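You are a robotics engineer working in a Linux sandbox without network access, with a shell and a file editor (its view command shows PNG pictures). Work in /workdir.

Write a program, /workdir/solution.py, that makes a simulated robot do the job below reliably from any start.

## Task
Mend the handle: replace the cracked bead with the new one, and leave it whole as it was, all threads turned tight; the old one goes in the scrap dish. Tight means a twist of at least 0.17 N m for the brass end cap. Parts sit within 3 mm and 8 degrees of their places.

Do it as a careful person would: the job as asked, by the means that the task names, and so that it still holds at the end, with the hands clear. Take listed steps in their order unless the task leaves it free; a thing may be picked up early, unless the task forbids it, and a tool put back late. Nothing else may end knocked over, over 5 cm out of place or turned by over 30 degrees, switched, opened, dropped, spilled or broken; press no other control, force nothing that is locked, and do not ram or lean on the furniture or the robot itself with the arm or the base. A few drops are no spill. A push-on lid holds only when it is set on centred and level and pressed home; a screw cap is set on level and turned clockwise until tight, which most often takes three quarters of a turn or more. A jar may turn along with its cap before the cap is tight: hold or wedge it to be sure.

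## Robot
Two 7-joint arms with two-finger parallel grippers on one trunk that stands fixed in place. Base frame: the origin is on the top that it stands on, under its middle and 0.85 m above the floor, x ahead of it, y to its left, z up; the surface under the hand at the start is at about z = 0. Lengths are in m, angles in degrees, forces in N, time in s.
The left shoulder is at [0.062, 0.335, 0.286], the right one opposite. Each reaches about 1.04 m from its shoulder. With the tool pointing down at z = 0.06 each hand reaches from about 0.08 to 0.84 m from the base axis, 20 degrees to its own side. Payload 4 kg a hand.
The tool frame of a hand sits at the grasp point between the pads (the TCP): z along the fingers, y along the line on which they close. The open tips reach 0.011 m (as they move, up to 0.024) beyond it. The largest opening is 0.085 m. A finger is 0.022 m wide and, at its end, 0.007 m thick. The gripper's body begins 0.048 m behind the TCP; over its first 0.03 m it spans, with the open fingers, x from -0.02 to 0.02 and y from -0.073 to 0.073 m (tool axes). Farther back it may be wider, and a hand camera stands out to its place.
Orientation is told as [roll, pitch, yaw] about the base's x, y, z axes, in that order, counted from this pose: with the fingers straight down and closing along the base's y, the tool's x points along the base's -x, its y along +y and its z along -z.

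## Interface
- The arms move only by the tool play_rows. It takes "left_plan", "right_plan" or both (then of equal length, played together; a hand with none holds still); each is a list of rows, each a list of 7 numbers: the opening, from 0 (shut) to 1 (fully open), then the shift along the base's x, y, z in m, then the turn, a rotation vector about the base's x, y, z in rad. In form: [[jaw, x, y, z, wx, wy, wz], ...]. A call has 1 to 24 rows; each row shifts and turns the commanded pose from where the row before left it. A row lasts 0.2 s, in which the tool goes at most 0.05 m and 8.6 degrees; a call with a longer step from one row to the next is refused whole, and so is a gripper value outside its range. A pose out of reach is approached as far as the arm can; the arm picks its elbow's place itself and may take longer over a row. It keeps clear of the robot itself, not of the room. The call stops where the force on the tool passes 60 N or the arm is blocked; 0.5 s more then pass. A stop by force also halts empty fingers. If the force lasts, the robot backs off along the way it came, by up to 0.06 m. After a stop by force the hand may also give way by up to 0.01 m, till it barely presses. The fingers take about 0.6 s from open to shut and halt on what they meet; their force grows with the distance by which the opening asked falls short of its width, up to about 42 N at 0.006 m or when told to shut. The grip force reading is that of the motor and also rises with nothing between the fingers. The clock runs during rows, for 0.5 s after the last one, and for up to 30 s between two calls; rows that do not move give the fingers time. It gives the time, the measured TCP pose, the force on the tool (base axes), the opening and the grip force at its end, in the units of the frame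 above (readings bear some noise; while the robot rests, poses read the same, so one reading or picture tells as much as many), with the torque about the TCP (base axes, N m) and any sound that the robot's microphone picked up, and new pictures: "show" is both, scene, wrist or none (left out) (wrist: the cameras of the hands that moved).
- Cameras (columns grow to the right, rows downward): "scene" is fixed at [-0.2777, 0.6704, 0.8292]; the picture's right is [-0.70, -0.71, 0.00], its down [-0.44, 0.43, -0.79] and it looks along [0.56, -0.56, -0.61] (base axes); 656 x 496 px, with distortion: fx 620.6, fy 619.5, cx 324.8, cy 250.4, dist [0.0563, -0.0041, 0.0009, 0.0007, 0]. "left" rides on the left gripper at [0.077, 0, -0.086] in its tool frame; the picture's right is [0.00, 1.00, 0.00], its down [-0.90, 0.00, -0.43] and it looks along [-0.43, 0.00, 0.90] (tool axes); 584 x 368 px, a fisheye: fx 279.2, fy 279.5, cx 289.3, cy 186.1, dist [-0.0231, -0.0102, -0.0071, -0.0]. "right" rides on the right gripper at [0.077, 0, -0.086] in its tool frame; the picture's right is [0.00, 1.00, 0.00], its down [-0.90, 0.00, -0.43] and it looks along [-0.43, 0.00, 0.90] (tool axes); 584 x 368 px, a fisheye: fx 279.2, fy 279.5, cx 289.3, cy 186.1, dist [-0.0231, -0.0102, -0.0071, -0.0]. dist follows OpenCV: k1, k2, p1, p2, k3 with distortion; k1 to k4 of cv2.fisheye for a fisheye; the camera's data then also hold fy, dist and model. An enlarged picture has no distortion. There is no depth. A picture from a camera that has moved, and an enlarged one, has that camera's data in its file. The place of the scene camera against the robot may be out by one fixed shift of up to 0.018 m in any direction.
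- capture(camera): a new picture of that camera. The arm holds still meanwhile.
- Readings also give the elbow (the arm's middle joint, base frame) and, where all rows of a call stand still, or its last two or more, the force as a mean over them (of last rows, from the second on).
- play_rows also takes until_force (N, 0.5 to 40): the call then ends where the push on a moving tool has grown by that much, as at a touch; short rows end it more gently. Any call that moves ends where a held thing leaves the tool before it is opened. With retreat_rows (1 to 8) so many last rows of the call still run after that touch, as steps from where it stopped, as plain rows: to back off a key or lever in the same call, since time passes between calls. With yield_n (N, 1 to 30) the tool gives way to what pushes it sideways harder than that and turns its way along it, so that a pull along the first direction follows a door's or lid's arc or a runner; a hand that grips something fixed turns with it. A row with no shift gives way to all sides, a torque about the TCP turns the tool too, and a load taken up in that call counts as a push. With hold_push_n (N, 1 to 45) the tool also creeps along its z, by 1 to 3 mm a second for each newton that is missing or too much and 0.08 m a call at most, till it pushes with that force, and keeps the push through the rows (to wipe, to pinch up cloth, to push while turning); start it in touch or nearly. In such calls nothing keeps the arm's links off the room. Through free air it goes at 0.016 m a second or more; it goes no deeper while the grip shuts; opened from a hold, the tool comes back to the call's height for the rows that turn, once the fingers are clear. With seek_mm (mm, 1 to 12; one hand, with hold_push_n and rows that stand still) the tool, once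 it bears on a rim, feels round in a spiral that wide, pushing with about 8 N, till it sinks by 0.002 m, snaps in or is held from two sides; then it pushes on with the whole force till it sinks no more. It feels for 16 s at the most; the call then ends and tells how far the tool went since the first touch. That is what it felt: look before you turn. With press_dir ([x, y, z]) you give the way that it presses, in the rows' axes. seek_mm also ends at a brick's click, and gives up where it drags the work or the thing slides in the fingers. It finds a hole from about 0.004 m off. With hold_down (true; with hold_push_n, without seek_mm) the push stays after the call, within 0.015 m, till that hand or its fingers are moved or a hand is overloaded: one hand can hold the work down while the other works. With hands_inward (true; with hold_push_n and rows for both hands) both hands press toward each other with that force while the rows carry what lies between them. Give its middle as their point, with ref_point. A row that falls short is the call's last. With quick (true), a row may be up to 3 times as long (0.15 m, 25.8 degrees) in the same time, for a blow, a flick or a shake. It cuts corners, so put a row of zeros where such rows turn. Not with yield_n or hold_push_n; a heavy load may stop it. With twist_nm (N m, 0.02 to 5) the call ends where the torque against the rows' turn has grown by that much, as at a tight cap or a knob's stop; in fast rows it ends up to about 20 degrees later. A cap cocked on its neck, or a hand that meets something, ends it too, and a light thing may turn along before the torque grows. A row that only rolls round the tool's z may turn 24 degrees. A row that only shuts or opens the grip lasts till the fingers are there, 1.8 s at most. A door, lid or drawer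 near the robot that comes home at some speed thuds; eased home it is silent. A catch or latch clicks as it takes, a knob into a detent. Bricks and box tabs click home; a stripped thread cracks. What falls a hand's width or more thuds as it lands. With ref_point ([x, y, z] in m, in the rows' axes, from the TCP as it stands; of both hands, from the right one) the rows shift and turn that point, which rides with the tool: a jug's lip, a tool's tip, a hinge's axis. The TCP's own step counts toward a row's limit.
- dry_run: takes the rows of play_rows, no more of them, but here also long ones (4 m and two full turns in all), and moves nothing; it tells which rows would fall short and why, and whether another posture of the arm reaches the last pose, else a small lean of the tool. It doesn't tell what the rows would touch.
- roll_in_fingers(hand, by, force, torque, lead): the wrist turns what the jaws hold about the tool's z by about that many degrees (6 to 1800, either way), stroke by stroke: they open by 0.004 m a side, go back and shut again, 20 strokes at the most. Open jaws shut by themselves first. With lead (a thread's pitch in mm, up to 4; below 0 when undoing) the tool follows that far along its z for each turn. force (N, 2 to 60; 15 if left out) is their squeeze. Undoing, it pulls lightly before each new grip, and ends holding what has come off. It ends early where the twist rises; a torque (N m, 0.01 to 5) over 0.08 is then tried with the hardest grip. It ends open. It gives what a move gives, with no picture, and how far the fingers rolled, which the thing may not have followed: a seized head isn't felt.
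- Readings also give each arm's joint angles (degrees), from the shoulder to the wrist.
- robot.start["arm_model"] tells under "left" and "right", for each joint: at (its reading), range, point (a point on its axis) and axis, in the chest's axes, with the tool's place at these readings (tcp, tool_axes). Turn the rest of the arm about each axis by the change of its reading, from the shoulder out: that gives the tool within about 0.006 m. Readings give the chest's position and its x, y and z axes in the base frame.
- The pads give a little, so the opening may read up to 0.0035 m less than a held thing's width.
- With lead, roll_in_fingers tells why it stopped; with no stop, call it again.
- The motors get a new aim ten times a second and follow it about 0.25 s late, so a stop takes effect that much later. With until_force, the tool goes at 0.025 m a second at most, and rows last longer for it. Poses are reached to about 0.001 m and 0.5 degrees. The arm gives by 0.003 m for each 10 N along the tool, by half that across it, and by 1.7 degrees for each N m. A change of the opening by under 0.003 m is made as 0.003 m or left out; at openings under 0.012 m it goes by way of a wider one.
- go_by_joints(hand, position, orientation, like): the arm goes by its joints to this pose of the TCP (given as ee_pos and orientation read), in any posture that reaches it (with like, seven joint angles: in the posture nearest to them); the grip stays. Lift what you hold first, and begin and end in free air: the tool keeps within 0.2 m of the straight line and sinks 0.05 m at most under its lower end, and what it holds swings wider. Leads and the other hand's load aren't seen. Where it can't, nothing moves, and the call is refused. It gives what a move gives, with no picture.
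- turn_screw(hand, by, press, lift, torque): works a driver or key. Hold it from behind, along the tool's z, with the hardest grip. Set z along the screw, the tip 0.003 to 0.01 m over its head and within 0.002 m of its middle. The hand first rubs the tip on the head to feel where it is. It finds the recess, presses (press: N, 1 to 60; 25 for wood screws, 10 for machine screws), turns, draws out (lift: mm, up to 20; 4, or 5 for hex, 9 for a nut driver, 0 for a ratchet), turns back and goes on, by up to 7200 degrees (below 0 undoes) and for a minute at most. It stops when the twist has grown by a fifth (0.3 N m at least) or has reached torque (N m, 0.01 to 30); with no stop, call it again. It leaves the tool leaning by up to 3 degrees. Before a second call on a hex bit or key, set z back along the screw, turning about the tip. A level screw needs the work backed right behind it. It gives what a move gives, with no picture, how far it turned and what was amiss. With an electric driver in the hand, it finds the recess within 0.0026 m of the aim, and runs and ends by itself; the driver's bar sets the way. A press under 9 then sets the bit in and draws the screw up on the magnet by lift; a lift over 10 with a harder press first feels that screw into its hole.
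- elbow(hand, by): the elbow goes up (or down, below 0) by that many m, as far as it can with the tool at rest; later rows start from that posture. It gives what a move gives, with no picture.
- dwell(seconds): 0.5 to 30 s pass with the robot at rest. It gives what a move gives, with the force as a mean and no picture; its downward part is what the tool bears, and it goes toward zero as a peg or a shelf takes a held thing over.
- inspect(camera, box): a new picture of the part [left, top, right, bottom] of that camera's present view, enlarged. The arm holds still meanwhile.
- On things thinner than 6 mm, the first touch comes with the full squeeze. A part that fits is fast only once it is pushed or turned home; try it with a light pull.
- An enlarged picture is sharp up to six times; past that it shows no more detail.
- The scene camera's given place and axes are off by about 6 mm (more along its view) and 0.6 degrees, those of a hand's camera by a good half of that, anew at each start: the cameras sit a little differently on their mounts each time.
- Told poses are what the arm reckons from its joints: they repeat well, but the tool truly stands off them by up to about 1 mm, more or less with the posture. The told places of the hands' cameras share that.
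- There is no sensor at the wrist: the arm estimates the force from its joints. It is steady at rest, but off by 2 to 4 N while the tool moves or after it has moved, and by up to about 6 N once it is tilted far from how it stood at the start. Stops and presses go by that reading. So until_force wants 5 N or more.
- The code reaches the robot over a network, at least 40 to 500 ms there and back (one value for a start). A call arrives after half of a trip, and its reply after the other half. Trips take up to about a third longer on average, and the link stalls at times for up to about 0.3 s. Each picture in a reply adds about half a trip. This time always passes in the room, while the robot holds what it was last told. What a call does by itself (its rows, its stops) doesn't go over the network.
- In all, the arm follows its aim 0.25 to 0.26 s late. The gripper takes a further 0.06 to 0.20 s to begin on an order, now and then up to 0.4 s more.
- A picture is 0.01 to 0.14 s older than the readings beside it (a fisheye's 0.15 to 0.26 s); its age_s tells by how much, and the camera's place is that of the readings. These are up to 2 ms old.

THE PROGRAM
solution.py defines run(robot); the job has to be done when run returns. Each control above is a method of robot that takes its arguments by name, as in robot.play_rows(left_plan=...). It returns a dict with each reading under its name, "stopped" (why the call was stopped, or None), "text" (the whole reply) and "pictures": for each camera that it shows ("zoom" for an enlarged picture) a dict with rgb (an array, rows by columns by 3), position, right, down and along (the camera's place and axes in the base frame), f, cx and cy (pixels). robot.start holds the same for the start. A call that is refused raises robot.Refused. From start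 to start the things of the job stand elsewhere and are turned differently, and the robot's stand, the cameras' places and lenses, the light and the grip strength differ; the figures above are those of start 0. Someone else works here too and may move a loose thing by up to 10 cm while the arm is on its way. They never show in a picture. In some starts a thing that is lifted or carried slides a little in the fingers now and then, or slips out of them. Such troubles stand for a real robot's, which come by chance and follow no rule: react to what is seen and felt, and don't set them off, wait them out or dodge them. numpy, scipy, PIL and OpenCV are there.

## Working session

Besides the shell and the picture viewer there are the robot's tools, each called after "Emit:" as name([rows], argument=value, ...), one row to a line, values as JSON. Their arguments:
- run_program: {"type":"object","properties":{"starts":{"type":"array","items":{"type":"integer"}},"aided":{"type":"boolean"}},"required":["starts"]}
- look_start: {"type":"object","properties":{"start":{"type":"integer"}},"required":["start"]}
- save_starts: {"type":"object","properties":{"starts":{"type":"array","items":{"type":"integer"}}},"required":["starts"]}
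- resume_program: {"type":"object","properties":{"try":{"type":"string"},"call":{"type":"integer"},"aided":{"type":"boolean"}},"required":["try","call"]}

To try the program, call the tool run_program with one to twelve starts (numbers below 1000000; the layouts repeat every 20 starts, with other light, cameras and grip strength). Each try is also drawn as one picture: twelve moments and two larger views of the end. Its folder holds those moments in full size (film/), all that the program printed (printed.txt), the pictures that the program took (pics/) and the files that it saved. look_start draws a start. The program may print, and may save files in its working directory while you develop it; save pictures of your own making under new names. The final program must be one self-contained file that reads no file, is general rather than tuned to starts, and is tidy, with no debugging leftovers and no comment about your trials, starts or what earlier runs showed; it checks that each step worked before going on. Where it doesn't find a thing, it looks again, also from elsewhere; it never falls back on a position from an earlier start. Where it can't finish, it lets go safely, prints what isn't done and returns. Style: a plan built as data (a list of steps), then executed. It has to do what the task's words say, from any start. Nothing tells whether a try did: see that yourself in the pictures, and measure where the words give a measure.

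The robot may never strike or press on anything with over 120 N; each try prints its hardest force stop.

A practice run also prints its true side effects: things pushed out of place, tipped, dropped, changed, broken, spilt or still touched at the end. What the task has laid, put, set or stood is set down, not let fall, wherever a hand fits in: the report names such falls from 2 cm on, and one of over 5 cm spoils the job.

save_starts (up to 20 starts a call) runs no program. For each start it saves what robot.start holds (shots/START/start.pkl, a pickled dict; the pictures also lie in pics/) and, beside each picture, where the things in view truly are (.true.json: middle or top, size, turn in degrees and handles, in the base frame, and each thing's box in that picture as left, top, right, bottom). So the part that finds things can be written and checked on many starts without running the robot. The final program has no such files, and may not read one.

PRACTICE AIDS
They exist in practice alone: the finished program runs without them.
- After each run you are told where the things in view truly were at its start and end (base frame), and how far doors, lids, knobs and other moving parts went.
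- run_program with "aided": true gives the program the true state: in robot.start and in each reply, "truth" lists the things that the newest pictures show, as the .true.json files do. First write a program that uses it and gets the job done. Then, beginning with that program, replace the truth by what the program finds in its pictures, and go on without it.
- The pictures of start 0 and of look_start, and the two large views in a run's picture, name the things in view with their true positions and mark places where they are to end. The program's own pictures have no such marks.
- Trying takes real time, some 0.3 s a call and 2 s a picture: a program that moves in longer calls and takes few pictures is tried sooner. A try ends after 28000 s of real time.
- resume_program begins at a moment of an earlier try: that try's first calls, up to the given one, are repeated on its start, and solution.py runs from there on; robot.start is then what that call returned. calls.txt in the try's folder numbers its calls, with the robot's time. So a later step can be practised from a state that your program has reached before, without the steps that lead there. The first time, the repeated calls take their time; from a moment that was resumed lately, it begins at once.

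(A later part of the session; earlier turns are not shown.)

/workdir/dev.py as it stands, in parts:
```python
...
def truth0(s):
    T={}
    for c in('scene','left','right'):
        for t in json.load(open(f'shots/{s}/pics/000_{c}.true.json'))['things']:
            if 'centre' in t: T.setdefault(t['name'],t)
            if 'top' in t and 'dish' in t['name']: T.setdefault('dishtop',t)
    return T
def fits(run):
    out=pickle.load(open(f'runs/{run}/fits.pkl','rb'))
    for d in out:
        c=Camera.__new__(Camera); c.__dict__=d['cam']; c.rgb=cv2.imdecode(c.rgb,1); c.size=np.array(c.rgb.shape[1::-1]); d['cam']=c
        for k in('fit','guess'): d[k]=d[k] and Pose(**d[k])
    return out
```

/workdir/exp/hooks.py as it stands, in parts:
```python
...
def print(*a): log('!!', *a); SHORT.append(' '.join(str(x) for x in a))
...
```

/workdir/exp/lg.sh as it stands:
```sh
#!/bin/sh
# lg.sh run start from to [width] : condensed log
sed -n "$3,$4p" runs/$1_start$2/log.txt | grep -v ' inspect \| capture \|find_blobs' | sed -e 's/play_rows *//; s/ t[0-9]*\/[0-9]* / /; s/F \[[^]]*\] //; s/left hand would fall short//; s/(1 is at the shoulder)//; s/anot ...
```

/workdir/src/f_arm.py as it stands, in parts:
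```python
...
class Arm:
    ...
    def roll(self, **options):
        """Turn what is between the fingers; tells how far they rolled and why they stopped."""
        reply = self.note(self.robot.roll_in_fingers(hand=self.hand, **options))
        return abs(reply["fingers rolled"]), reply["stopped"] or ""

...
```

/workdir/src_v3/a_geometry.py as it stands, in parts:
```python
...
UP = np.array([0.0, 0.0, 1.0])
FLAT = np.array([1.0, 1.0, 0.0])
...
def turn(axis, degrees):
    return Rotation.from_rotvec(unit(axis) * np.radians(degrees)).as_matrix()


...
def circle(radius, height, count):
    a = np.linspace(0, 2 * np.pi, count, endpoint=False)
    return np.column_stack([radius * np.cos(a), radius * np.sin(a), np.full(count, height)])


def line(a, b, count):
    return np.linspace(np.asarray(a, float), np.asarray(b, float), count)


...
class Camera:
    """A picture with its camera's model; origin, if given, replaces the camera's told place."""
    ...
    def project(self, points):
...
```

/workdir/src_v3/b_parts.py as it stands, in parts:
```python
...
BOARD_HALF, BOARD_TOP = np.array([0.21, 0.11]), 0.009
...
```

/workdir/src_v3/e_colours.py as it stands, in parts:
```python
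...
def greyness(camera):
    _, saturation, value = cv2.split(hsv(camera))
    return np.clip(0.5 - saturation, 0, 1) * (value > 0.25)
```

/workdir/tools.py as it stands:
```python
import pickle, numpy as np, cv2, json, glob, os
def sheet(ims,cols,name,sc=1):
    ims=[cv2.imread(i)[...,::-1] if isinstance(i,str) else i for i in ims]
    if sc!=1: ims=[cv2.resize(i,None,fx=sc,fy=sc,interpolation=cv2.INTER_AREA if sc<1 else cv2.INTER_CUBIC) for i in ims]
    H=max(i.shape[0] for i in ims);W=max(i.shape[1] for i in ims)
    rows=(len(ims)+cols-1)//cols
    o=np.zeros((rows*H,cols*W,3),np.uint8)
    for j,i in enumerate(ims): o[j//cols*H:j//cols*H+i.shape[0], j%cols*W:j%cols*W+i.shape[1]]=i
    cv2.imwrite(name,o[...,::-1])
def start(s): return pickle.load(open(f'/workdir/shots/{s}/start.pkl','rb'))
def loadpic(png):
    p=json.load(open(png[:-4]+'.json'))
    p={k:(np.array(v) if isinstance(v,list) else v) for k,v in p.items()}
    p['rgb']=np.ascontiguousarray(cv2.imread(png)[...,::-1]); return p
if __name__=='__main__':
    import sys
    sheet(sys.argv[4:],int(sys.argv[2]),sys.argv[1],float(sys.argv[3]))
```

Emit:
run_program(starts=[30,31,32,35,36,37,39,26], aided=true)

```text
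start 30: the program ran to its end; ended at 978 s after 524 calls; force stops 0; side effects: none; picture: runs/018_start30/film.png
truly, at the start (base frame, m): brown bead middle [0.208, 0.0, 0.081], turned -90.0 degrees; orange bead middle [0.208, 0.0, 0.102], turned -90.0 degrees; new bead middle [0.114, 0.124, 0.02], turned -37.0 degrees; green bead middle [0.208, 0.0, 0.144], turned -90.0 degrees; teal bead middle [0.208, 0.0, 0.165], turned -90.0 degrees; blue bead middle [0.208, 0.0, 0.186], turned -90.0 degrees; purple bead middle [0.208, 0.0, 0.207], turned -90.0 degrees; brass end cap middle [0.208, 0.0, 0.235], turned -90.0 degrees; cracked bead middle [0.208, 0.0, 0.123], turned -90.0 degrees; scrap dish top [0.238, -0.14, 0.013], turned -90.0 degrees; eyelet press lever middle [0.395, -0.48, 0.299], turned to -0.0 degrees (shut 0.0, open 50.0); scrap dish middle [0.238, -0.14, 0.019], turned -90.0 degrees; handle vice middle [0.212, 0.0, 0.119], turned -90.0 degrees; mending board middle [0.208, 0.0, 0.005], turned -90.0 degrees; label printer power switch middle [0.64, -0.21, 0.073], turned to -7.0 degrees (shut -7.0, open 7.0); eyelet press ram middle [0.42, -0.48, 0.109], slid to -0.0 (shut 0.0, open 0.022)
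truly, at the end (base frame, m): brown bead middle [0.208, 0.0, 0.081], turned -90.0 degrees; orange bead middle [0.208, 0.0, 0.102], turned -90.0 degrees; new bead middle [0.208, 0.0, 0.123], turned -37.0 degrees; green bead middle [0.208, 0.0, 0.144], turned -109.0 degrees; teal bead middle [0.208, 0.0, 0.165], turned 50.0 degrees; blue bead middle [0.208, 0.0, 0.186], turned -60.0 degrees; purple bead middle [0.208, 0.0, 0.207], turned -74.0 degrees; brass end cap middle [0.208, 0.0, 0.235], turned 95.0 degrees; cracked bead middle [0.233, -0.143, 0.024], turned -70.0 degrees; scrap dish top [0.238, -0.14, 0.013], turned -90.0 degrees; eyelet press lever middle [0.395, -0.48, 0.299], turned to -0.0 degrees (shut 0.0, open 50.0); handle vice middle [0.212, 0.0, 0.119], turned -90.0 degrees; mending board middle [0.208, 0.0, 0.005], turned -90.0 degrees; scrap dish middle [0.238, -0.14, 0.019], turned -90.0 degrees; eyelet press ram middle [0.42, -0.48, 0.109], slid to -0.0 (shut 0.0, open 0.022)
truly, parts that move: eyelet press lever turns from 0 (shut) to 50 (open) degrees: -0 at the start, -0 to -0 on the way, -0 at the end; label printer power switch turns from -7 (shut) to 7 (open) degrees: -7 at the start, -7 to -7 on the way, -7 at the end; eyelet press ram slides from 0 (shut) to 22 (open) mm: -0 at the start, -0 to -0 on the way, -0 at the end; parcel scale tare button slides from 0 (shut) to 2 (open) mm: -0 at the start, -0 to -0 on the way, -0 at the end; work table second drawer slides from 0 (shut) to 296 (open) mm: 0 at the start, 0 to 0 on the way, 0 at the end; work table third drawer slides from 0 (shut) to 296 (open) mm: 0 at the start, 0 to 0 on the way, 0 at the end
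put the end cap aside: the held thing left the tool (hook)
put the new bead on the rod: the hand cannot get at the new bead
The handle is mended.
calls 524 real 2127

start 31: the program ran to its end; ended at 927 s after 454 calls; force stops 0; side effects: none; picture: runs/018_start31/film.png
truly, at the start (base frame, m): brown bead middle [0.208, 0.0, 0.081], turned -90.0 degrees; orange bead middle [0.208, 0.0, 0.102], turned -90.0 degrees; new bead middle [0.139, 0.256, 0.011], turned 103.0 degrees; green bead middle [0.208, 0.0, 0.144], turned -90.0 degrees; teal bead middle [0.208, 0.0, 0.165], turned -90.0 degrees; blue bead middle [0.208, 0.0, 0.186], turned -90.0 degrees; purple bead middle [0.208, 0.0, 0.207], turned -90.0 degrees; brass end cap middle [0.208, 0.0, 0.235], turned -90.0 degrees; cracked bead middle [0.208, 0.0, 0.123], turned -90.0 degrees; scrap dish top [0.238, -0.14, 0.013], turned -90.0 degrees; eyelet press lever middle [0.395, -0.48, 0.299], turned to -0.0 degrees (shut 0.0, open 50.0); handle vice middle [0.212, 0.0, 0.119], turned -90.0 degrees; mending board middle [0.208, 0.0, 0.005], turned -90.0 degrees; scrap dish middle [0.238, -0.14, 0.019], turned -90.0 degrees
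truly, at the end (base frame, m): brown bead middle [0.208, 0.0, 0.081], turned -90.0 degrees; orange bead middle [0.208, 0.0, 0.102], turned -90.0 degrees; new bead middle [0.208, -0.001, 0.123], turned 123.0 degrees; green bead middle [0.207, 0.0, 0.144], turned -90.0 degrees; teal bead middle [0.207, 0.0, 0.165], turned 29.0 degrees; blue bead middle [0.208, 0.0, 0.186], turned -90.0 degrees; purple bead middle [0.207, 0.0, 0.207], turned -91.0 degrees; brass end cap middle [0.208, 0.0, 0.235], turned 93.0 degrees; cracked bead middle [0.239, -0.147, 0.024], turned -71.0 degrees; scrap dish top [0.238, -0.14, 0.013], turned -90.0 degrees; eyelet press lever middle [0.395, -0.48, 0.299], turned to -0.0 degrees (shut 0.0, open 50.0); handle vice middle [0.212, 0.0, 0.119], turned -90.0 degrees; mending board middle [0.208, 0.0, 0.005], turned -90.0 degrees; scrap dish middle [0.238, -0.14, 0.019], turned -90.0 degrees; eyelet press ram middle [0.42, -0.48, 0.109], slid to -0.0 (shut 0.0, open 0.022)
truly, parts that move: eyelet press lever turns from 0 (shut) to 50 (open) degrees: -0 at the start, -0 to -0 on the way, -0 at the end; eyelet press ram slides from 0 (shut) to 22 (open) mm: -0 at the start, -0 to -0 on the way, -0 at the end; work table second drawer slides from 0 (shut) to 296 (open) mm: 0 at the start, 0 to 0 on the way, 0 at the end; work table third drawer slides from 0 (shut) to 296 (open) mm: 0 at the start, 0 to 0 on the way, 0 at the end; parcel scale tare button slides from 0 (shut) to 2 (open) mm: -0 at the start, -0 to -0 on the way, -0 at the end; label printer power switch turns from -7 (shut) to 7 (open) degrees: -7 at the start, -7 to -7 on the way, -7 at the end
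put the end cap aside: the held thing left the tool (hook)
put the new bead on the rod: the new bead is not where it was thought to be
The handle is mended.
calls 454 real 1993

start 32: the program ran to its end; ended at 916 s after 505 calls; force stops 0; side effects: none; picture: runs/018_start32/film.png
truly, at the start (base frame, m): brown bead middle [0.208, 0.0, 0.081], turned -90.0 degrees; orange bead middle [0.208, 0.0, 0.102], turned -90.0 degrees; new bead middle [0.08, 0.044, 0.014], turned 91.0 degrees; green bead middle [0.208, 0.0, 0.144], turned -90.0 degrees; teal bead middle [0.208, 0.0, 0.165], turned -90.0 degrees; blue bead middle [0.208, 0.0, 0.186], turned -90.0 degrees; purple bead middle [0.208, 0.0, 0.207], turned -90.0 degrees; brass end cap middle [0.208, 0.0, 0.235], turned -90.0 degrees; cracked bead middle [0.208, 0.0, 0.123], turned -90.0 degrees; scrap dish top [0.238, -0.14, 0.013], turned -90.0 degrees; eyelet press lever middle [0.395, -0.48, 0.299], turned to -0.0 degrees (shut 0.0, open 50.0); bag handle leaflet middle [0.687, 0.267, 0.133], turned -90.0 degrees; handle vice middle [0.212, 0.0, 0.119], turned -90.0 degrees
truly, at the end (base frame, m): brown bead middle [0.208, -0.001, 0.081], turned -90.0 degrees; orange bead middle [0.208, -0.001, 0.102], turned -90.0 degrees; new bead middle [0.208, -0.001, 0.123], turned 66.0 degrees; green bead middle [0.208, -0.001, 0.144], turned -101.0 degrees; teal bead middle [0.208, -0.001, 0.165], turned 51.0 degrees; blue bead middle [0.208, -0.001, 0.186], turned -99.0 degrees; purple bead middle [0.208, -0.001, 0.207], turned -90.0 degrees; brass end cap middle [0.103, -0.261, 0.009], turned 55.0 degrees; cracked bead middle [0.233, -0.14, 0.024], turned -82.0 degrees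; scrap dish top [0.238, -0.14, 0.013], turned -90.0 degrees; eyelet press lever middle [0.395, -0.48, 0.299], turned to -0.0 degrees (shut 0.0, open 50.0); handle vice middle [0.212, -0.001, 0.119], turned -90.0 degrees; mending board middle [0.208, 0.0, 0.005], turned -90.0 degrees; scrap dish middle [0.238, -0.14, 0.019], turned -90.0 degrees; eyelet press ram middle [0.42, -0.48, 0.109], slid to -0.0 (shut 0.0, open 0.022)
truly, parts that move: eyelet press lever turns from 0 (shut) to 50 (open) degrees: -0 at the start, -0 to -0 on the way, -0 at the end; eyelet press ram slides from 0 (shut) to 22 (open) mm: -0 at the start, -0 to -0 on the way, -0 at the end; work table second drawer slides from 0 (shut) to 296 (open) mm: 0 at the start, 0 to 0 on the way, 0 at the end; parcel scale tare button slides from 0 (shut) to 2 (open) mm: -0 at the start, -0 to -0 on the way, -0 at the end; label printer power switch turns from -7 (shut) to 7 (open) degrees: -7 at the start, -7 to -7 on the way, -7 at the end
put the end cap on the rod: the hand cannot get at the end cap
put the end cap on the rod: the hand cannot get at the end cap
Not done: put the end cap on the rod; look into the scrap dish; put the cracked bead into 
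calls 505 real 1771

start 35: the program ran to its end; ended at 785 s after 428 calls; force stops 0; side effects: none; picture: runs/018_start35/film.png
truly, at the start (base frame, m): brown bead middle [0.208, 0.0, 0.081], turned -90.0 degrees; orange bead middle [0.208, 0.0, 0.102], turned -90.0 degrees; new bead middle [0.14, 0.228, 0.011], turned 106.0 degrees; green bead middle [0.208, 0.0, 0.144], turned -90.0 degrees; teal bead middle [0.208, 0.0, 0.165], turned -90.0 degrees; blue bead middle [0.208, 0.0, 0.186], turned -90.0 degrees; purple bead middle [0.208, 0.0, 0.207], turned -90.0 degrees; brass end cap middle [0.208, 0.0, 0.235], turned -90.0 degrees; cracked bead middle [0.208, 0.0, 0.123], turned -90.0 degrees; scrap dish top [0.238, -0.14, 0.013], turned -90.0 degrees; eyelet press lever middle [0.395, -0.48, 0.299], turned to -0.0 degrees (shut 0.0, open 50.0); scrap dish middle [0.238, -0.14, 0.019], turned -90.0 degrees; handle vice middle [0.212, 0.0, 0.119], turned -90.0 degrees; eyelet press ram middle [0.42, -0.48, 0.109], slid to -0.0 (shut 0.0, open 0.022); label printer power switch middle [0.64, -0.21, 0.073], turned to -7.0 degrees (shut -7.0, open 7.0); mending board middle [0.208, 0.0, 0.005], turned -90.0 degrees
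truly, at the end (base frame, m): brown bead middle [0.208, 0.0, 0.081], turned -90.0 degrees; orange bead middle [0.208, 0.0, 0.102], turned -90.0 degrees; new bead middle [0.208, 0.0, 0.123], turned 78.0 degrees; green bead middle [0.209, 0.0, 0.144], turned -80.0 degrees; teal bead middle [0.208, 0.0, 0.165], turned -100.0 degrees; blue bead middle [0.209, 0.0, 0.186], turned 37.0 degrees; purple bead middle [0.208, 0.0, 0.207], turned -91.0 degrees; brass end cap middle [0.208, 0.0, 0.235], turned -87.0 degrees; cracked bead middle [0.233, -0.139, 0.024], turned -70.0 degrees; scrap dish top [0.238, -0.14, 0.013], turned -90.0 degrees; eyelet press lever middle [0.395, -0.48, 0.299], turned to -0.0 degrees (shut 0.0, open 50.0); handle vice middle [0.212, 0.0, 0.119], turned -90.0 degrees; mending board middle [0.208, 0.0, 0.005], turned -90.0 degrees; scrap dish middle [0.238, -0.14, 0.019], turned -90.0 degrees; eyelet press ram middle [0.42, -0.48, 0.109], slid to -0.0 (shut 0.0, open 0.022)
truly, parts that move: eyelet press lever turns from 0 (shut) to 50 (open) degrees: -0 at the start, -0 to -0 on the way, -0 at the end; eyelet press ram slides from 0 (shut) to 22 (open) mm: -0 at the start, -0 to -0 on the way, -0 at the end; label printer power switch turns from -7 (shut) to 7 (open) degrees: -7 at the start, -7 to -7 on the way, -7 at the end; parcel scale tare button slides from 0 (shut) to 2 (open) mm: -0 at the start, -0 to -0 on the way, -0 at the end
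put the end cap aside: the held thing left the tool (hook)
The handle is mended.
calls 428 real 1837

start 36: the program ran to its end; ended at 849 s after 465 calls; force stops 0; side effects: none; picture: runs/018_start36/film.png
truly, at the start (base frame, m): brown bead middle [0.208, 0.0, 0.081], turned -90.0 degrees; orange bead middle [0.208, 0.0, 0.102], turned -90.0 degrees; new bead middle [0.118, 0.144, 0.02], turned 177.0 degrees; green bead middle [0.208, 0.0, 0.144], turned -90.0 degrees; teal bead middle [0.208, 0.0, 0.165], turned -90.0 degrees; blue bead middle [0.208, 0.0, 0.186], turned -90.0 degrees; purple bead middle [0.208, 0.0, 0.207], turned -90.0 degrees; brass end cap middle [0.208, 0.0, 0.235], turned -90.0 degrees; cracked bead middle [0.208, 0.0, 0.123], turned -90.0 degrees; scrap dish top [0.238, -0.14, 0.013], turned -90.0 degrees; eyelet press lever middle [0.395, -0.48, 0.299], turned to -0.0 degrees (shut 0.0, open 50.0); scrap dish middle [0.238, -0.14, 0.019], turned -90.0 degrees; handle vice middle [0.212, 0.0, 0.119], turned -90.0 degrees; mending board middle [0.208, 0.0, 0.005], turned -90.0 degrees; label printer power switch middle [0.64, -0.21, 0.073], turned to -7.0 degrees (shut -7.0, open 7.0)
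truly, at the end (base frame, m): brown bead middle [0.208, 0.0, 0.081], turned -90.0 degrees; orange bead middle [0.208, 0.0, 0.102], turned -90.0 degrees; new bead middle [0.207, 0.0, 0.123], turned 177.0 degrees; green bead middle [0.208, 0.0, 0.144], turned -90.0 degrees; teal bead middle [0.207, 0.0, 0.165], turned 20.0 degrees; blue bead middle [0.208, -0.001, 0.186], turned -90.0 degrees; purple bead middle [0.208, 0.0, 0.207], turned -90.0 degrees; brass end cap middle [0.208, 0.0, 0.235], turned -87.0 degrees; cracked bead middle [0.233, -0.146, 0.024], turned -80.0 degrees; scrap dish top [0.238, -0.14, 0.013], turned -90.0 degrees; eyelet press lever middle [0.395, -0.48, 0.299], turned to -0.0 degrees (shut 0.0, open 50.0); handle vice middle [0.212, 0.0, 0.119], turned -90.0 degrees; mending board middle [0.208, 0.0, 0.005], turned -90.0 degrees; scrap dish middle [0.238, -0.14, 0.019], turned -90.0 degrees; eyelet press ram middle [0.42, -0.48, 0.109], slid to -0.0 (shut 0.0, open 0.022)
truly, parts that move: eyelet press lever turns from 0 (shut) to 50 (open) degrees: -0 at the start, -0 to -0 on the way, -0 at the end; label printer power switch turns from -7 (shut) to 7 (open) degrees: -7 at the start, -7 to -7 on the way, -7 at the end; eyelet press ram slides from 0 (shut) to 22 (open) mm: -0 at the start, -0 to -0 on the way, -0 at the end; parcel scale tare button slides from 0 (shut) to 2 (open) mm: -0 at the start, -0 to -0 on the way, -0 at the end; work table second drawer slides from 0 (shut) to 296 (open) mm: 0 at the start, 0 to 0 on the way, 0 at the end
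put the end cap aside: the held thing left the tool (hook)
The handle is mended.
calls 465 real 1975

start 37: the program ran to its end; ended at 1067 s after 501 calls; force stops 0; side effects: none; picture: runs/018_start37/film.png
truly, at the start (base frame, m): brown bead middle [0.208, 0.0, 0.081], turned -90.0 degrees; orange bead middle [0.208, 0.0, 0.102], turned -90.0 degrees; new bead middle [0.169, 0.235, 0.011], turned -132.0 degrees; green bead middle [0.208, 0.0, 0.144], turned -90.0 degrees; teal bead middle [0.208, 0.0, 0.165], turned -90.0 degrees; blue bead middle [0.208, 0.0, 0.186], turned -90.0 degrees; purple bead middle [0.208, 0.0, 0.207], turned -90.0 degrees; brass end cap middle [0.208, 0.0, 0.235], turned -90.0 degrees; cracked bead middle [0.208, 0.0, 0.123], turned -90.0 degrees; scrap dish top [0.238, -0.14, 0.013], turned -90.0 degrees; scrap dish middle [0.238, -0.14, 0.019], turned -90.0 degrees; handle vice middle [0.212, 0.0, 0.119], turned -90.0 degrees; eyelet press lever middle [0.395, -0.48, 0.299], turned to -0.0 degrees (shut 0.0, open 50.0); mending board middle [0.208, 0.0, 0.005], turned -90.0 degrees; label printer power switch middle [0.64, -0.21, 0.073], turned to -7.0 degrees (shut -7.0, open 7.0); parcel scale tare button middle [0.614, -0.095, 0.019], slid to -0.0 (shut 0.0, open 0.002)
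truly, at the end (base frame, m): brown bead middle [0.208, 0.0, 0.081], turned -90.0 degrees; orange bead middle [0.208, 0.0, 0.102], turned -90.0 degrees; new bead middle [0.208, 0.0, 0.123], turned -93.0 degrees; green bead middle [0.208, 0.0, 0.144], turned -90.0 degrees; teal bead middle [0.207, 0.0, 0.165], turned 50.0 degrees; blue bead middle [0.207, 0.0, 0.186], turned -60.0 degrees; purple bead middle [0.208, 0.0, 0.207], turned -90.0 degrees; brass end cap middle [0.208, 0.0, 0.235], turned 94.0 degrees; cracked bead middle [0.23, -0.143, 0.024], turned -80.0 degrees; scrap dish top [0.238, -0.14, 0.013], turned -90.0 degrees; eyelet press lever middle [0.395, -0.48, 0.299], turned to -0.0 degrees (shut 0.0, open 50.0); handle vice middle [0.212, 0.0, 0.119], turned -90.0 degrees; mending board middle [0.208, 0.0, 0.005], turned -90.0 degrees; scrap dish middle [0.238, -0.14, 0.019], turned -90.0 degrees; eyelet press ram middle [0.42, -0.48, 0.109], slid to -0.0 (shut 0.0, open 0.022)
truly, parts that move: eyelet press lever turns from 0 (shut) to 50 (open) degrees: -0 at the start, -0 to -0 on the way, -0 at the end; label printer power switch turns from -7 (shut) to 7 (open) degrees: -7 at the start, -7 to -7 on the way, -7 at the end; parcel scale tare button slides from 0 (shut) to 2 (open) mm: -0 at the start, -0 to -0 on the way, -0 at the end; eyelet press ram slides from 0 (shut) to 22 (open) mm: -0 at the start, -0 to -0 on the way, -0 at the end; work table second drawer slides from 0 (shut) to 296 (open) mm: 0 at the start, 0 to 0 on the way, 0 at the end
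put the end cap aside: the held thing left the tool (hook)
The handle is mended.
calls 501 real 2252

start 39: the program ran to its end; ended at 911 s after 507 calls; force stops 0; side effects: none; picture: runs/018_start39/film.png
truly, at the start (base frame, m): brown bead middle [0.208, 0.0, 0.081], turned -90.0 degrees; orange bead middle [0.208, 0.0, 0.102], turned -90.0 degrees; new bead middle [0.071, 0.054, 0.014], turned -90.0 degrees; green bead middle [0.208, 0.0, 0.144], turned -90.0 degrees; teal bead middle [0.208, 0.0, 0.165], turned -90.0 degrees; blue bead middle [0.208, 0.0, 0.186], turned -90.0 degrees; purple bead middle [0.208, 0.0, 0.207], turned -90.0 degrees; brass end cap middle [0.208, 0.0, 0.235], turned -90.0 degrees; cracked bead middle [0.208, 0.0, 0.123], turned -90.0 degrees; scrap dish top [0.238, -0.14, 0.013], turned -90.0 degrees; eyelet press lever middle [0.395, -0.48, 0.299], turned to -0.0 degrees (shut 0.0, open 50.0); handle vice middle [0.212, 0.0, 0.119], turned -90.0 degrees; mending board middle [0.208, 0.0, 0.005], turned -90.0 degrees; scrap dish middle [0.238, -0.14, 0.019], turned -90.0 degrees; eyelet press ram middle [0.42, -0.48, 0.109], slid to -0.0 (shut 0.0, open 0.022); label printer power switch middle [0.64, -0.21, 0.073], turned to -7.0 degrees (shut -7.0, open 7.0)
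truly, at the end (base frame, m): brown bead middle [0.208, 0.0, 0.081], turned -90.0 degrees; orange bead middle [0.208, 0.0, 0.102], turned -90.0 degrees; new bead middle [0.208, 0.0, 0.123], turned 32.0 degrees; green bead middle [0.208, 0.0, 0.144], turned -100.0 degrees; teal bead middle [0.208, 0.0, 0.165], turned 51.0 degrees; blue bead middle [0.208, -0.001, 0.186], turned -100.0 degrees; purple bead middle [0.208, 0.0, 0.207], turned -65.0 degrees; brass end cap middle [0.208, 0.0, 0.235], turned 94.0 degrees; cracked bead middle [0.228, -0.14, 0.024], turned -80.0 degrees; scrap dish top [0.238, -0.14, 0.013], turned -90.0 degrees; eyelet press lever middle [0.395, -0.48, 0.299], turned to -0.0 degrees (shut 0.0, open 50.0); handle vice middle [0.212, 0.0, 0.119], turned -90.0 degrees; mending board middle [0.208, 0.0, 0.005], turned -90.0 degrees; scrap dish middle [0.238, -0.14, 0.019], turned -90.0 degrees; eyelet press ram middle [0.42, -0.48, 0.109], slid to -0.0 (shut 0.0, open 0.022)
truly, parts that move: eyelet press lever turns from 0 (shut) to 50 (open) degrees: -0 at the start, -0 to -0 on the way, -0 at the end; eyelet press ram slides from 0 (shut) to 22 (open) mm: -0 at the start, -0 to -0 on the way, -0 at the end; label printer power switch turns from -7 (shut) to 7 (open) degrees: -7 at the start, -7 to -7 on the way, -7 at the end; work table second drawer slides from 0 (shut) to 296 (open) mm: 0 at the start, 0 to 0 on the way, 0 at the end; work table third drawer slides from 0 (shut) to 296 (open) mm: 0 at the start, 0 to 0 on the way, 0 at the end; parcel scale tare button slides from 0 (shut) to 2 (open) mm: -0 at the start, -0 to -0 on the way, -0 at the end
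put the end cap aside: the held thing left the tool (hook)
put the purple bead on the rod: the purple bead is not where it was thought to be
The handle is mended.
calls 507 real 2007

start 26: the program ran to its end; ended at 829 s after 471 calls; force stops 0; side effects: none; picture: runs/018_start26/film.png
truly, at the start (base frame, m): brown bead middle [0.208, 0.0, 0.081], turned -90.0 degrees; orange bead middle [0.208, 0.0, 0.102], turned -90.0 degrees; new bead middle [0.059, 0.073, 0.011], turned 137.0 degrees; green bead middle [0.208, 0.0, 0.144], turned -90.0 degrees; teal bead middle [0.208, 0.0, 0.165], turned -90.0 degrees; blue bead middle [0.208, 0.0, 0.186], turned -90.0 degrees; purple bead middle [0.208, 0.0, 0.207], turned -90.0 degrees; brass end cap middle [0.208, 0.0, 0.235], turned -90.0 degrees; cracked bead middle [0.208, 0.0, 0.123], turned -90.0 degrees; scrap dish top [0.238, -0.14, 0.013], turned -90.0 degrees; eyelet press lever middle [0.395, -0.48, 0.299], turned to -0.0 degrees (shut 0.0, open 50.0); handle vice middle [0.212, 0.0, 0.119], turned -90.0 degrees; scrap dish middle [0.238, -0.14, 0.019], turned -90.0 degrees; mending board middle [0.208, 0.0, 0.005], turned -90.0 degrees
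truly, at the end (base frame, m): brown bead middle [0.208, 0.0, 0.081], turned -90.0 degrees; orange bead middle [0.208, 0.0, 0.102], turned -90.0 degrees; new bead middle [0.208, 0.0, 0.123], turned 136.0 degrees; green bead middle [0.208, 0.0, 0.144], turned -100.0 degrees; teal bead middle [0.208, 0.0, 0.165], turned 30.0 degrees; blue bead middle [0.208, 0.0, 0.186], turned -60.0 degrees; purple bead middle [0.208, 0.0, 0.207], turned -91.0 degrees; brass end cap middle [0.208, 0.0, 0.235], turned 93.0 degrees; cracked bead middle [0.229, -0.14, 0.024], turned -81.0 degrees; scrap dish top [0.238, -0.14, 0.013], turned -90.0 degrees; eyelet press lever middle [0.395, -0.48, 0.299], turned to -0.0 degrees (shut 0.0, open 50.0); handle vice middle [0.212, 0.0, 0.119], turned -90.0 degrees; mending board middle [0.208, 0.0, 0.005], turned -90.0 degrees; scrap dish middle [0.238, -0.14, 0.019], turned -90.0 degrees; eyelet press ram middle [0.42, -0.48, 0.109], slid to -0.0 (shut 0.0, open 0.022)
truly, parts that move: eyelet press lever turns from 0 (shut) to 50 (open) degrees: -0 at the start, -0 to -0 on the way, -0 at the end; eyelet press ram slides from 0 (shut) to 22 (open) mm: -0 at the start, -0 to -0 on the way, -0 at the end; work table second drawer slides from 0 (shut) to 296 (open) mm: 0 at the start, 0 to 0 on the way, 0 at the end; parcel scale tare button slides from 0 (shut) to 2 (open) mm: -0 at the start, -0 to -0 on the way, -0 at the end; work table third drawer slides from 0 (shut) to 296 (open) mm: 0 at the start, 0 to 0 on the way, 0 at the end; label printer power switch turns from -7 (shut) to 7 (open) degrees: -7 at the start, -7 to -7 on the way, -7 at the end
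put the end cap aside: the held thing left the tool (hook)
The handle is mended.
calls 471 real 1902
```

```bash
cd /workdir; for s in 30 31 32 35 36 37 39 26; do echo "--- $s: $(grep -c 'fetch end cap' runs/018_start$s/log.txt) cap fetches, seeks $(grep -c seek_mm runs/018_start$s/log.txt), joints $(grep -c go_by_joints runs/018_start$s/log.txt), leant $(grep -c 'leant\|hardest' runs/018_start$s/log.txt)"; grep -n '!!' runs/018_start$s/log.txt | grep -v 'hook\|DROP\|mended' | cut -c1-120 | head -4; done; grep -n 'fetch end cap' runs/018_start32/log.txt | head -3
```

```text
--- 30: 3 cap fetches, seeks 0, joints 2, leant 0
222:!! put the new bead on the rod: the hand cannot get at the new bead
--- 31: 1 cap fetches, seeks 1, joints 0, leant 0
231:!! put the new bead on the rod: the new bead is not where it was thought to be
--- 32: 15 cap fetches, seeks 2, joints 2, leant 0
389:!! put the end cap on the rod: the hand cannot get at the end cap
425:!! put the end cap on the rod: the hand cannot get at the end cap
438:!! put the end cap on the rod: the hand cannot get at the end cap
451:!! put the end cap on the rod: the hand cannot get at the end cap
--- 35: 1 cap fetches, seeks 2, joints 0, leant 0
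--- 36: 2 cap fetches, seeks 2, joints 0, leant 0
--- 37: 3 cap fetches, seeks 0, joints 0, leant 0
--- 39: 2 cap fetches, seeks 1, joints 3, leant 0
360:!! put the purple bead on the rod: the purple bead is not where it was thought to be
--- 26: 3 cap fetches, seeks 0, joints 1, leant 0
387:== fetch end cap
423:== fetch end cap
436:== fetch end cap
```

```bash
cd /workdir && python3 - <<'E'
exec(open('dev.py').read())
for run in ('018_start32','016_start5'):
    last=None
    for d in fits(run):
        t=d['truth']; v=tuple((k,tuple(t[k]['centre'][:2]),t[k]['yaw']) for k in ('handle vice','brown bead') if k in t)
        if v!=last: print(run,d['n'],v); last=v
E
```

```text
018_start32 15 (('handle vice', (0.212, 0.0), -90.0), ('brown bead', (0.208, 0.0), -90.0))
018_start32 307 (('handle vice', (0.212, -0.001), -90.0), ('brown bead', (0.208, -0.001), -90.0))
016_start5 15 (('handle vice', (0.212, 0.0), -90.0), ('brown bead', (0.208, 0.0), -90.0))
016_start5 172 (('handle vice', (0.212, 0.0), -90.0), ('brown bead', (0.208, 0.001), -90.0))
016_start5 413 (('handle vice', (0.211, 0.0), -89.0), ('brown bead', (0.208, 0.001), -90.0))
016_start5 771 (('handle vice', (0.211, 0.0), -89.0), ('brown bead', (0.207, 0.001), -90.0))
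```

```bash
cd /workdir && n=$(grep -n '^307 ' runs/018_start32/log.txt | cut -d: -f1); sed -n "$((n-24)),$((n+1))p" runs/018_start32/log.txt | grep -v 'inspect\|find_blobs' | sed -e 's/play_rows *//; s/ t[0-9]*\/[0-9]* / /; s/  */ /g; s/stopped in row \([0-9]*\) (left hand): the force on the tool changed by as much as was asked/TOUCH\1/' | cut -c1-190; echo; exp/lg.sh 018 32 385 426 200 | cut -c1-200 | head -32
```

```text
 fit_part teal bead [ 138.8 -181.7 20.4] ax[0.2 0.1] s0.90 true [ 138. -182. 20.] tilt 0 yaw 50.0
287 [ 209.5 -181.4 99.7] (h-180 l50) F [ 0.1 -2. -0.6] op42.0 el0.45 q [ 58 -14 85 124] 
288 [ 146.4 -181.7 49.2] (h-180 l50) F [-1.1 -3.7 -1.6] op42.0 el0.44 q [ 69 -15 72 125] 
 fit_part teal bead [ 138.1 -182.1 19.9] ax[0.6 1.3] s0.84 true [ 138. -182. 20.] tilt 0 yaw 50.0
290 {'until_force': 8} [ 146.6 -181.9 33.1] (h180 l50) F [-0.6 -3.5 -0.8] op42.0 el0.43 q [ 68 -14 71 126] 
291 [ 146.8 -182. 33.3] (h180 l50) F [-0.4 -3.7 -0.8] op26.7 el0.43 q [ 68 -14 71 126] 
292 [ 208.4 -182.2 99.4] (h180 l50) F [ 0. -5.5 -1.1] op26.7 el0.45 q [ 58 -14 85 124] 
== thread
294 [ 208.4 -182.4 300. ] (h180 l50) F [ 1. -5.4 -2.2] op26.7 el0.53 q [ 45 -19 105 111] 
296 [216.4 -0. 300. ] (h180 l50) F [ 1.1 -3.6 -1.8] op26.7 el0.62 q [ 81 -18 97 128] 
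298 [195.3 0.4 263.3] (h180 l50) F [-0.1 -4.5 -1.1] op26.7 el0.62 q [ 88 -18 89 130] 
 fit_part teal bead [186.8 0.4 250.8] ax[-0.3 0. ] s0.85 true [187. 0. 250.] tilt 0 yaw 51.0
 see_grip teal bead [-4.2 0. 14.5] ax[50.3 -0.2] s0.85
 fit_tip [207.6 0. 229.1] ax[0. 0.] s0.94 near [207.9 0.2 229. ]
300 [216.3 -0.1 262.1] (h180 l50) F [ 0. -4.7 -2.9] op26.7 el0.61 q [ 85 -16 92 130] 
301 [216.4 -0.3 256.9] (h179 l51) F [ 0.1 -3.8 -3.8] op26.7 el0.60 q [ 85 -16 92 131] 
302 {'until_force': 6} [216.3 -0.3 253. ] (h179 l51) F [-0.6 -5.1 -3.1] op26.7 el0.60 q [ 85 -16 91 131] 
303 {'until_force': 6} [216.1 -0.5 243.9] (h180 l50) F [-0.5 -5.4 -3.1] op26.7 el0.60 q [ 86 -16 89 131] TOUCH7; the commanded pose now lies on the row's line, as far along as the tool got
304 {'hold_push_n': 6, 'press_dir': [0, 0, -1], 'seek_mm': 3} [215.7 -0.1 179. ] (h179 l50) F [ 4.1 -9.9 4.9] op26.7 el0.57 q [ 90 -12 81 134] the left tool went since the first touch: [-0.0
305 [215.8 -0.1 179. ] (h179 l50) F [ 0.1 -4.8 -0.2] op42.3 el0.57 q [ 90 -12 81 134] 
306 [212.2 2.7 185. ] (h179 l50) F [ 2.5 -4.3 -2.7] op42.3 el0.57 q [ 90 -13 81 134] 
 fit_part teal bead [207.5 -0.5 166.5] ax[-0.4 -0.2] s0.70 true [208. -1. 166.] tilt 0 yaw 51.0

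 fit_part purple bead [207 -0 208] ax[0 0] s0.78 true [208. -1. 207.] tilt 0 yaw -90.0
387 [201 -7 300. ] (h50 l49) op42 el0.63 q [ 82 23 100 -135] 
== fetch end cap
388 [201 -7 299] (h50 l49) op42 el0.63 q [ 82 23 100 -135] 
!! put the end cap on the rod: the hand cannot get at the end cap
== recover
389 [201 -7 299] (h50 l49) op42 el0.63 q [ 82 23 100 -135] 
390 [201 -7 299] (h50 l49) op42 el0.63 q [ 82 23 100 -135] 
391 [201 -7 299] (h50 l49) op42 el0.63 q [ 82 23 100 -135] 
== search end cap
== spot_on_rod end cap
393 dry : row 1, 2 (row 1: the arm would meet the robot's body; short by 0.057 m and 48 degrees; AP)
394 dry : row 1, 2 (row 1: the arm would meet the robot's body; short by 0.006 m and 5 degrees; no clear posture reaches the last pose from here; it does with the tool turned by [10.0, 2.0, 11] degree
395 [201 -7 359] (h50 l49) op42 el0.65 q [ 75 25 108 -130] 
396 go_by_joints {'position': [0.13090556883367943, 0.05065489868094273, 0.36], 'orientation': [2.571033182307848e-10, 54.999999999945004, 149.99999999998386]} [130 50 359] (h-30 l55) op42 el0.70 q [ 
398 [131 51. 320. ] (h-30 l55) op42 el0.71 q [ 134 54 76 -131] 
 fit_part end cap None true [ 103. -261. 9.] tilt 113 yaw 55.0
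403 [224 14 319] (h10 l32) op42 el0.71 q [ 111 33 68 -117] 
405 [319 -20 319] (h60 l26) op42 el0.65 q [ 74 6 92 -115] 
407 [318 -21 320] (h60 l25) op42 el0.65 q [ 74 6 92 -115] 
 fit_part end cap None true [ 103. -261. 9.] tilt 113 yaw 55.0
412 [250 59 320] (h25 l21) op42 el0.71 q [ 104 19 75 -102] 
414 [181 140 320] (h-10 l25) op42 el0.68 q [124 29 76 -96] 
416 [181 139 320] (h-10 l25) op42 el0.68 q [124 29 76 -96] 
 fit_part end cap [ 94 -250 16] ax[ 51 -31. ] s0.73 yaw43 true [ 103. -261. 9.] tilt 113 yaw 55.0
== fetch end cap
419 [181 139 320] (h-10 l25) op42 el0.68 q [124 29 76 -96] 
!! put the end cap on the rod: the hand cannot get at the end cap
== recover
```

```bash
cd /workdir && exp/lg.sh 018 30 196 250 170
```

```text
 fit_part cracked bead [208 0 125. ] ax[-0. -0.] s0.68 true [208. 0. 124.] tilt 0 yaw -90.0
195 [218. 0 136] (h-180 l52) op42 el0.56 q [ 90 -22 81 146] 
196 [218 0 136] (h-180 l52) op26 el0.56 q [ 90 -22 81 146] 
197 [217 0 269. ] (h-180 l52) op26 el0.62 q [ 84 -24 97 138] 
== scrap
== find_dish
199 [217 0 300] (h-180 l52) op26 el0.63 q [ 82 -26 101 137] 
201 [ 267 -132 320] (h-160 l25) op26 el0.64 q [ 65 -18 89 105] 
203 [ 267 -132 319] (h-160 l25) op26 el0.64 q [ 65 -18 89 105] 
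 find_rectangle [ 238 -142 21. ] ax[0. 0.] s0.57 yaw0
207 [ 300 -118 300] (h-160 l52) op26 el0.58 q [ 63 -34 97 119] 
209 [ 300 -117 100] (h-160 l52) op26 el0.50 q [ 72 -31 79 134] 
 fit_part cracked bead [ 290 -120 88. ] ax[1 0] s0.82 true [ 291. -121. 88.] tilt 0 yaw -70.0
 see_grip cracked bead [-3 -0 16] ax[50 0] s0.82
211 {'until_force': 10} [ 243 -140. 51] (h-160 l51) op26 el0.49 q [ 80 -34 67 136] 
212 {'until_force': 6} [ 242 -139 37] (h-160 l51) op26 el0.47 q [ 79 -34 67 136] TOUCH11; the commanded pose now lies on the row's line, as far along as the tool got
213 [ 241 -138 37] (h-160 l51) op36 el0.47 q [ 79 -34 67 136] 
214 [ 301 -117 103] (h-160 l51) op36 el0.50 q [ 72 -30 78 132] 
 fit_part cracked bead [ 234 -142 25] ax[-0. -0.] s0.89 true [ 233. -143. 24.] tilt 0 yaw -70.0
== fetch new bead
216 [ 300 -118. 103] (h-160 l51) op42 el0.50 q [ 72 -30 78 132] 
!! put the new bead on the rod: the hand cannot get at the new bead
== recover
217 [ 300 -118. 103] (h-160 l51) op42 el0.50 q [ 72 -30 78 132] 
218 [ 300 -118. 103] (h-160 l51) op42 el0.50 q [ 72 -30 78 132] 
219 [ 301. -117 300. ] (h-160 l51) op42 el0.58 q [ 62 -33 98 118] 
== search new bead
 fit_part new bead [114 122. 20] ax[ 0 -0. ] s0.92 true [114. 124. 20.] tilt 0 yaw -37.0
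 cracked_share 0.000
== fetch new bead
222 [ 301 -117 299] (h-160 l51) op42 el0.58 q [ 62 -33 98 118] 
225 [178 127 300] (h180 l50) op42 el0.68 q [103 -19 97 149] 
227 [180. 127 90] (h180 l50) op42 el0.57 q [113 -15 65 157] 
 fit_part new bead [114 123 21. ] ax[-0 0. ] s0.95 true [114. 124. 20.] tilt 0 yaw -37.0
231 [184 123 101] (h180 l50) op42 el0.58 q [112 -15 67 157] 
232 [123 124 49] (h-180 l50) op42 el0.55 q [121 -16 50 156] 
 fit_part new bead [114. 124 20] ax[-0 0] s0.89 true [114. 124. 20.] tilt 0 yaw -37.0
234 {'until_force': 8} [122 123 34] (h-180 l50) op42 el0.53 q [121 -13 47 154] 
235 [122 123 35. ] (h-180 l50) op26 el0.53 q [121 -13 47 154] 
236 [184 123 101] (h-180 l50) op26 el0.57 q [112 -11 66 152] 
== thread
238 [183 123 299] (h-180 l50) op26 el0.67 q [101 -18 96 145] 
240 [217. -0 299] (h-180 l50) op26 el0.63 q [ 82 -21 98 131] 
242 [195 0 263] (h-180 l50) op26 el0.62 q [ 88 -21 91 133] 
```

```bash
cd /workdir && for s in 30 31 32 35 36 37 39 26; do grep -m1 'fit_part new bead' runs/018_start$s/log.txt | sed 's/  */ /g' | cut -c1-120; done; exp/lg.sh 018 30 10 30 120; grep -h -c "no room\|in the way" runs/018*/log.txt | tr '\n' ' '
```

```text
 fit_part new bead [115.2 123.9 21.6] ax[-0.2 -0.4] s0.91 true [114. 124. 20.] tilt 0 yaw -37.0
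 fit_part new bead None true [139. 256. 11.] tilt 180 yaw 103.0
 fit_part new bead [80.6 44.8 15.5] ax[89.1 0.8] s0.90 true [80. 44. 14.] tilt 90 yaw 91.0
 fit_part new bead [141.6 229.3 15. ] ax[-0.3 -0.1] s0.95 true [140. 228. 11.] tilt 0 yaw 106.0
 fit_part new bead [118. 145.2 20.9] ax[-0. -0.8] s0.91 true [118. 144. 20.] tilt 0 yaw 177.0
 fit_part new bead [168.6 234.1 12.7] ax[-0.1 -0.5] s0.84 true [169. 235. 11.] tilt 0 yaw -132.0
 fit_part new bead [70.2 53.2 16.4] ax[89.3 -0.4] s0.88 true [71. 54. 14.] tilt 90 yaw -90.0
 fit_part new bead [59.8 72.3 15.3] ax[0.2 0. ] s0.87 true [59. 73. 11.] tilt 0 yaw 137.0
4 [341 157 443] (h180 l0) op42 el0.71 q [ 78 0 98 148] 
 fit_fingers off [ 1 -0 -2] s0.94
== survey
8 [288 132. 381] (h-137 l23) op42 el0.71 q [100 -23 84 130] 
10 [236 106 319] (h-110 l45) op42 el0.71 q [124 -43 77 123] 
12 [235 105 319] (h-110 l45) op42 el0.71 q [124 -44 78 124] 
 find_handle [209. 0. 0.] ax[0. 0.] s0.31
 find_rectangle [219. -2. 9.] ax[0. 0.] s0.10 yaw86
== search new bead
== spot_on_rod new bead
18 [179 210 320] (h-130 l40) op42 el0.71 q [122 -25 93 143] 
20 [179 210 320] (h-130 l40) op42 el0.71 q [122 -25 92 142] 
0 0 0 0 0 0 0 0 
```

```bash
cd /workdir && for r in runs/016* runs/017* runs/018*; do echo "$r $(grep -m1 -B4 find_rectangle $r/log.txt | grep -o '(h[^)]*)' | tail -1) $(grep -m1 find_rectangle $r/log.txt | sed 's/  */ /g; s/ax\[0. 0.\]//; s/find_rectangle//')"; done; ls runs/018_start30/pics | head -12
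```

```text
runs/016_start13 (h-20 l45)   [209. 55. 9.]  s0.08 yaw90
runs/016_start18 (h30 l45)   [648. 243. 9.]  s0.08 yaw0
runs/016_start2 (h-140 l45)   [207. 2. 9.]  s0.08 yaw90
runs/016_start4 (h-140 l45)   [207. -3. 9.]  s0.09 yaw90
runs/016_start5 (h-140 l45)   [208. 0. 9.]  s0.10 yaw90
runs/016_start7 (h-130 l45)   [206. 46. 9.]  s0.10 yaw88
runs/016_start8 (h-130 l46)   [208. 48. 9.]  s0.09 yaw90
runs/016_start9 (h-140 l45)   [204. 0. 9.]  s0.10 yaw90
runs/017_start20 (h-110 l45)   [207. -2. 9.]  s0.09 yaw90
runs/017_start21 (h-110 l45)   [207. -2. 9.]  s0.10 yaw88
runs/017_start23 (h-110 l45)   [213. -3. 9.]  s0.09 yaw88
runs/017_start25 (h-110 l45)   [212. 1. 9.]  s0.09 yaw90
runs/017_start34 (h-130 l45)   [205. 50. 9.]  s0.09 yaw90
runs/017_start38 (h-50 l45)   [647. 237. 9.]  s0.07 yaw0
runs/018_start26 (h-110 l45)   [213. -5. 9.]  s0.10 yaw88
runs/018_start30 (h-110 l45)   [219. -2. 9.]  s0.10 yaw86
runs/018_start31 (h-110 l45)   [212. -3. 9.]  s0.09 yaw88
runs/018_start32 (h-110 l45)   [208. 2. 9.]  s0.10 yaw90
runs/018_start35 (h-110 l45)   [207. 0. 9.]  s0.10 yaw88
runs/018_start36 (h-110 l45)   [213. 0. 9.]  s0.10 yaw86
runs/018_start37 (h-110 l45)   [216. -3. 9.]  s0.10 yaw88
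runs/018_start39 (h-110 l45)   [207. -1. 9.]  s0.09 yaw90
000_left.json
000_left.png
000_right.json
000_right.png
000_scene.json
000_scene.png
006_zoom.json
006_zoom.png
015_left.json
015_left.png
016_left.json
016_left.png
```

```bash
cd /workdir && python3 - <<'E'
exec(open('dev.py').read())
ims=[]
for run,n in (('018_start30',None),('018_start37',None),('017_start38',None),('016_start13',None)):
    p=sorted(f for f in glob.glob(f'runs/{run}/pics/*_left.png') if '000_' not in f)[0]
    cam=Camera(loadpic(p)); im=cam.rgb.copy(); s=int(run.split('start')[1])%20
    rod=np.array(truth0(s)['green bead']['centre'])*FLAT; fr=turn(UP,0 if s==18 else 90)
    c=np.array([[1,1,0],[-1,1,0],[-1,-1,0],[1,-1,0]]); B=np.concatenate([line(a,b,17) for a,b in zip(c,np.roll(c,1,0))])*[.21,.11,0]
    for u in cam.project(rod+BOARD_TOP*UP+B@fr.T): cv2.circle(im,tuple(np.int32(u).tolist()),1,(255,0,0),-1)
    g=np.uint8(np.clip(greyness(cam)*600,0,255)); ims.append(np.vstack([im,np.dstack([g]*3)]))
cv2.imwrite('view/board.png',np.hstack(ims[:3])[...,::-1])
E
```

```text
(no output)
```

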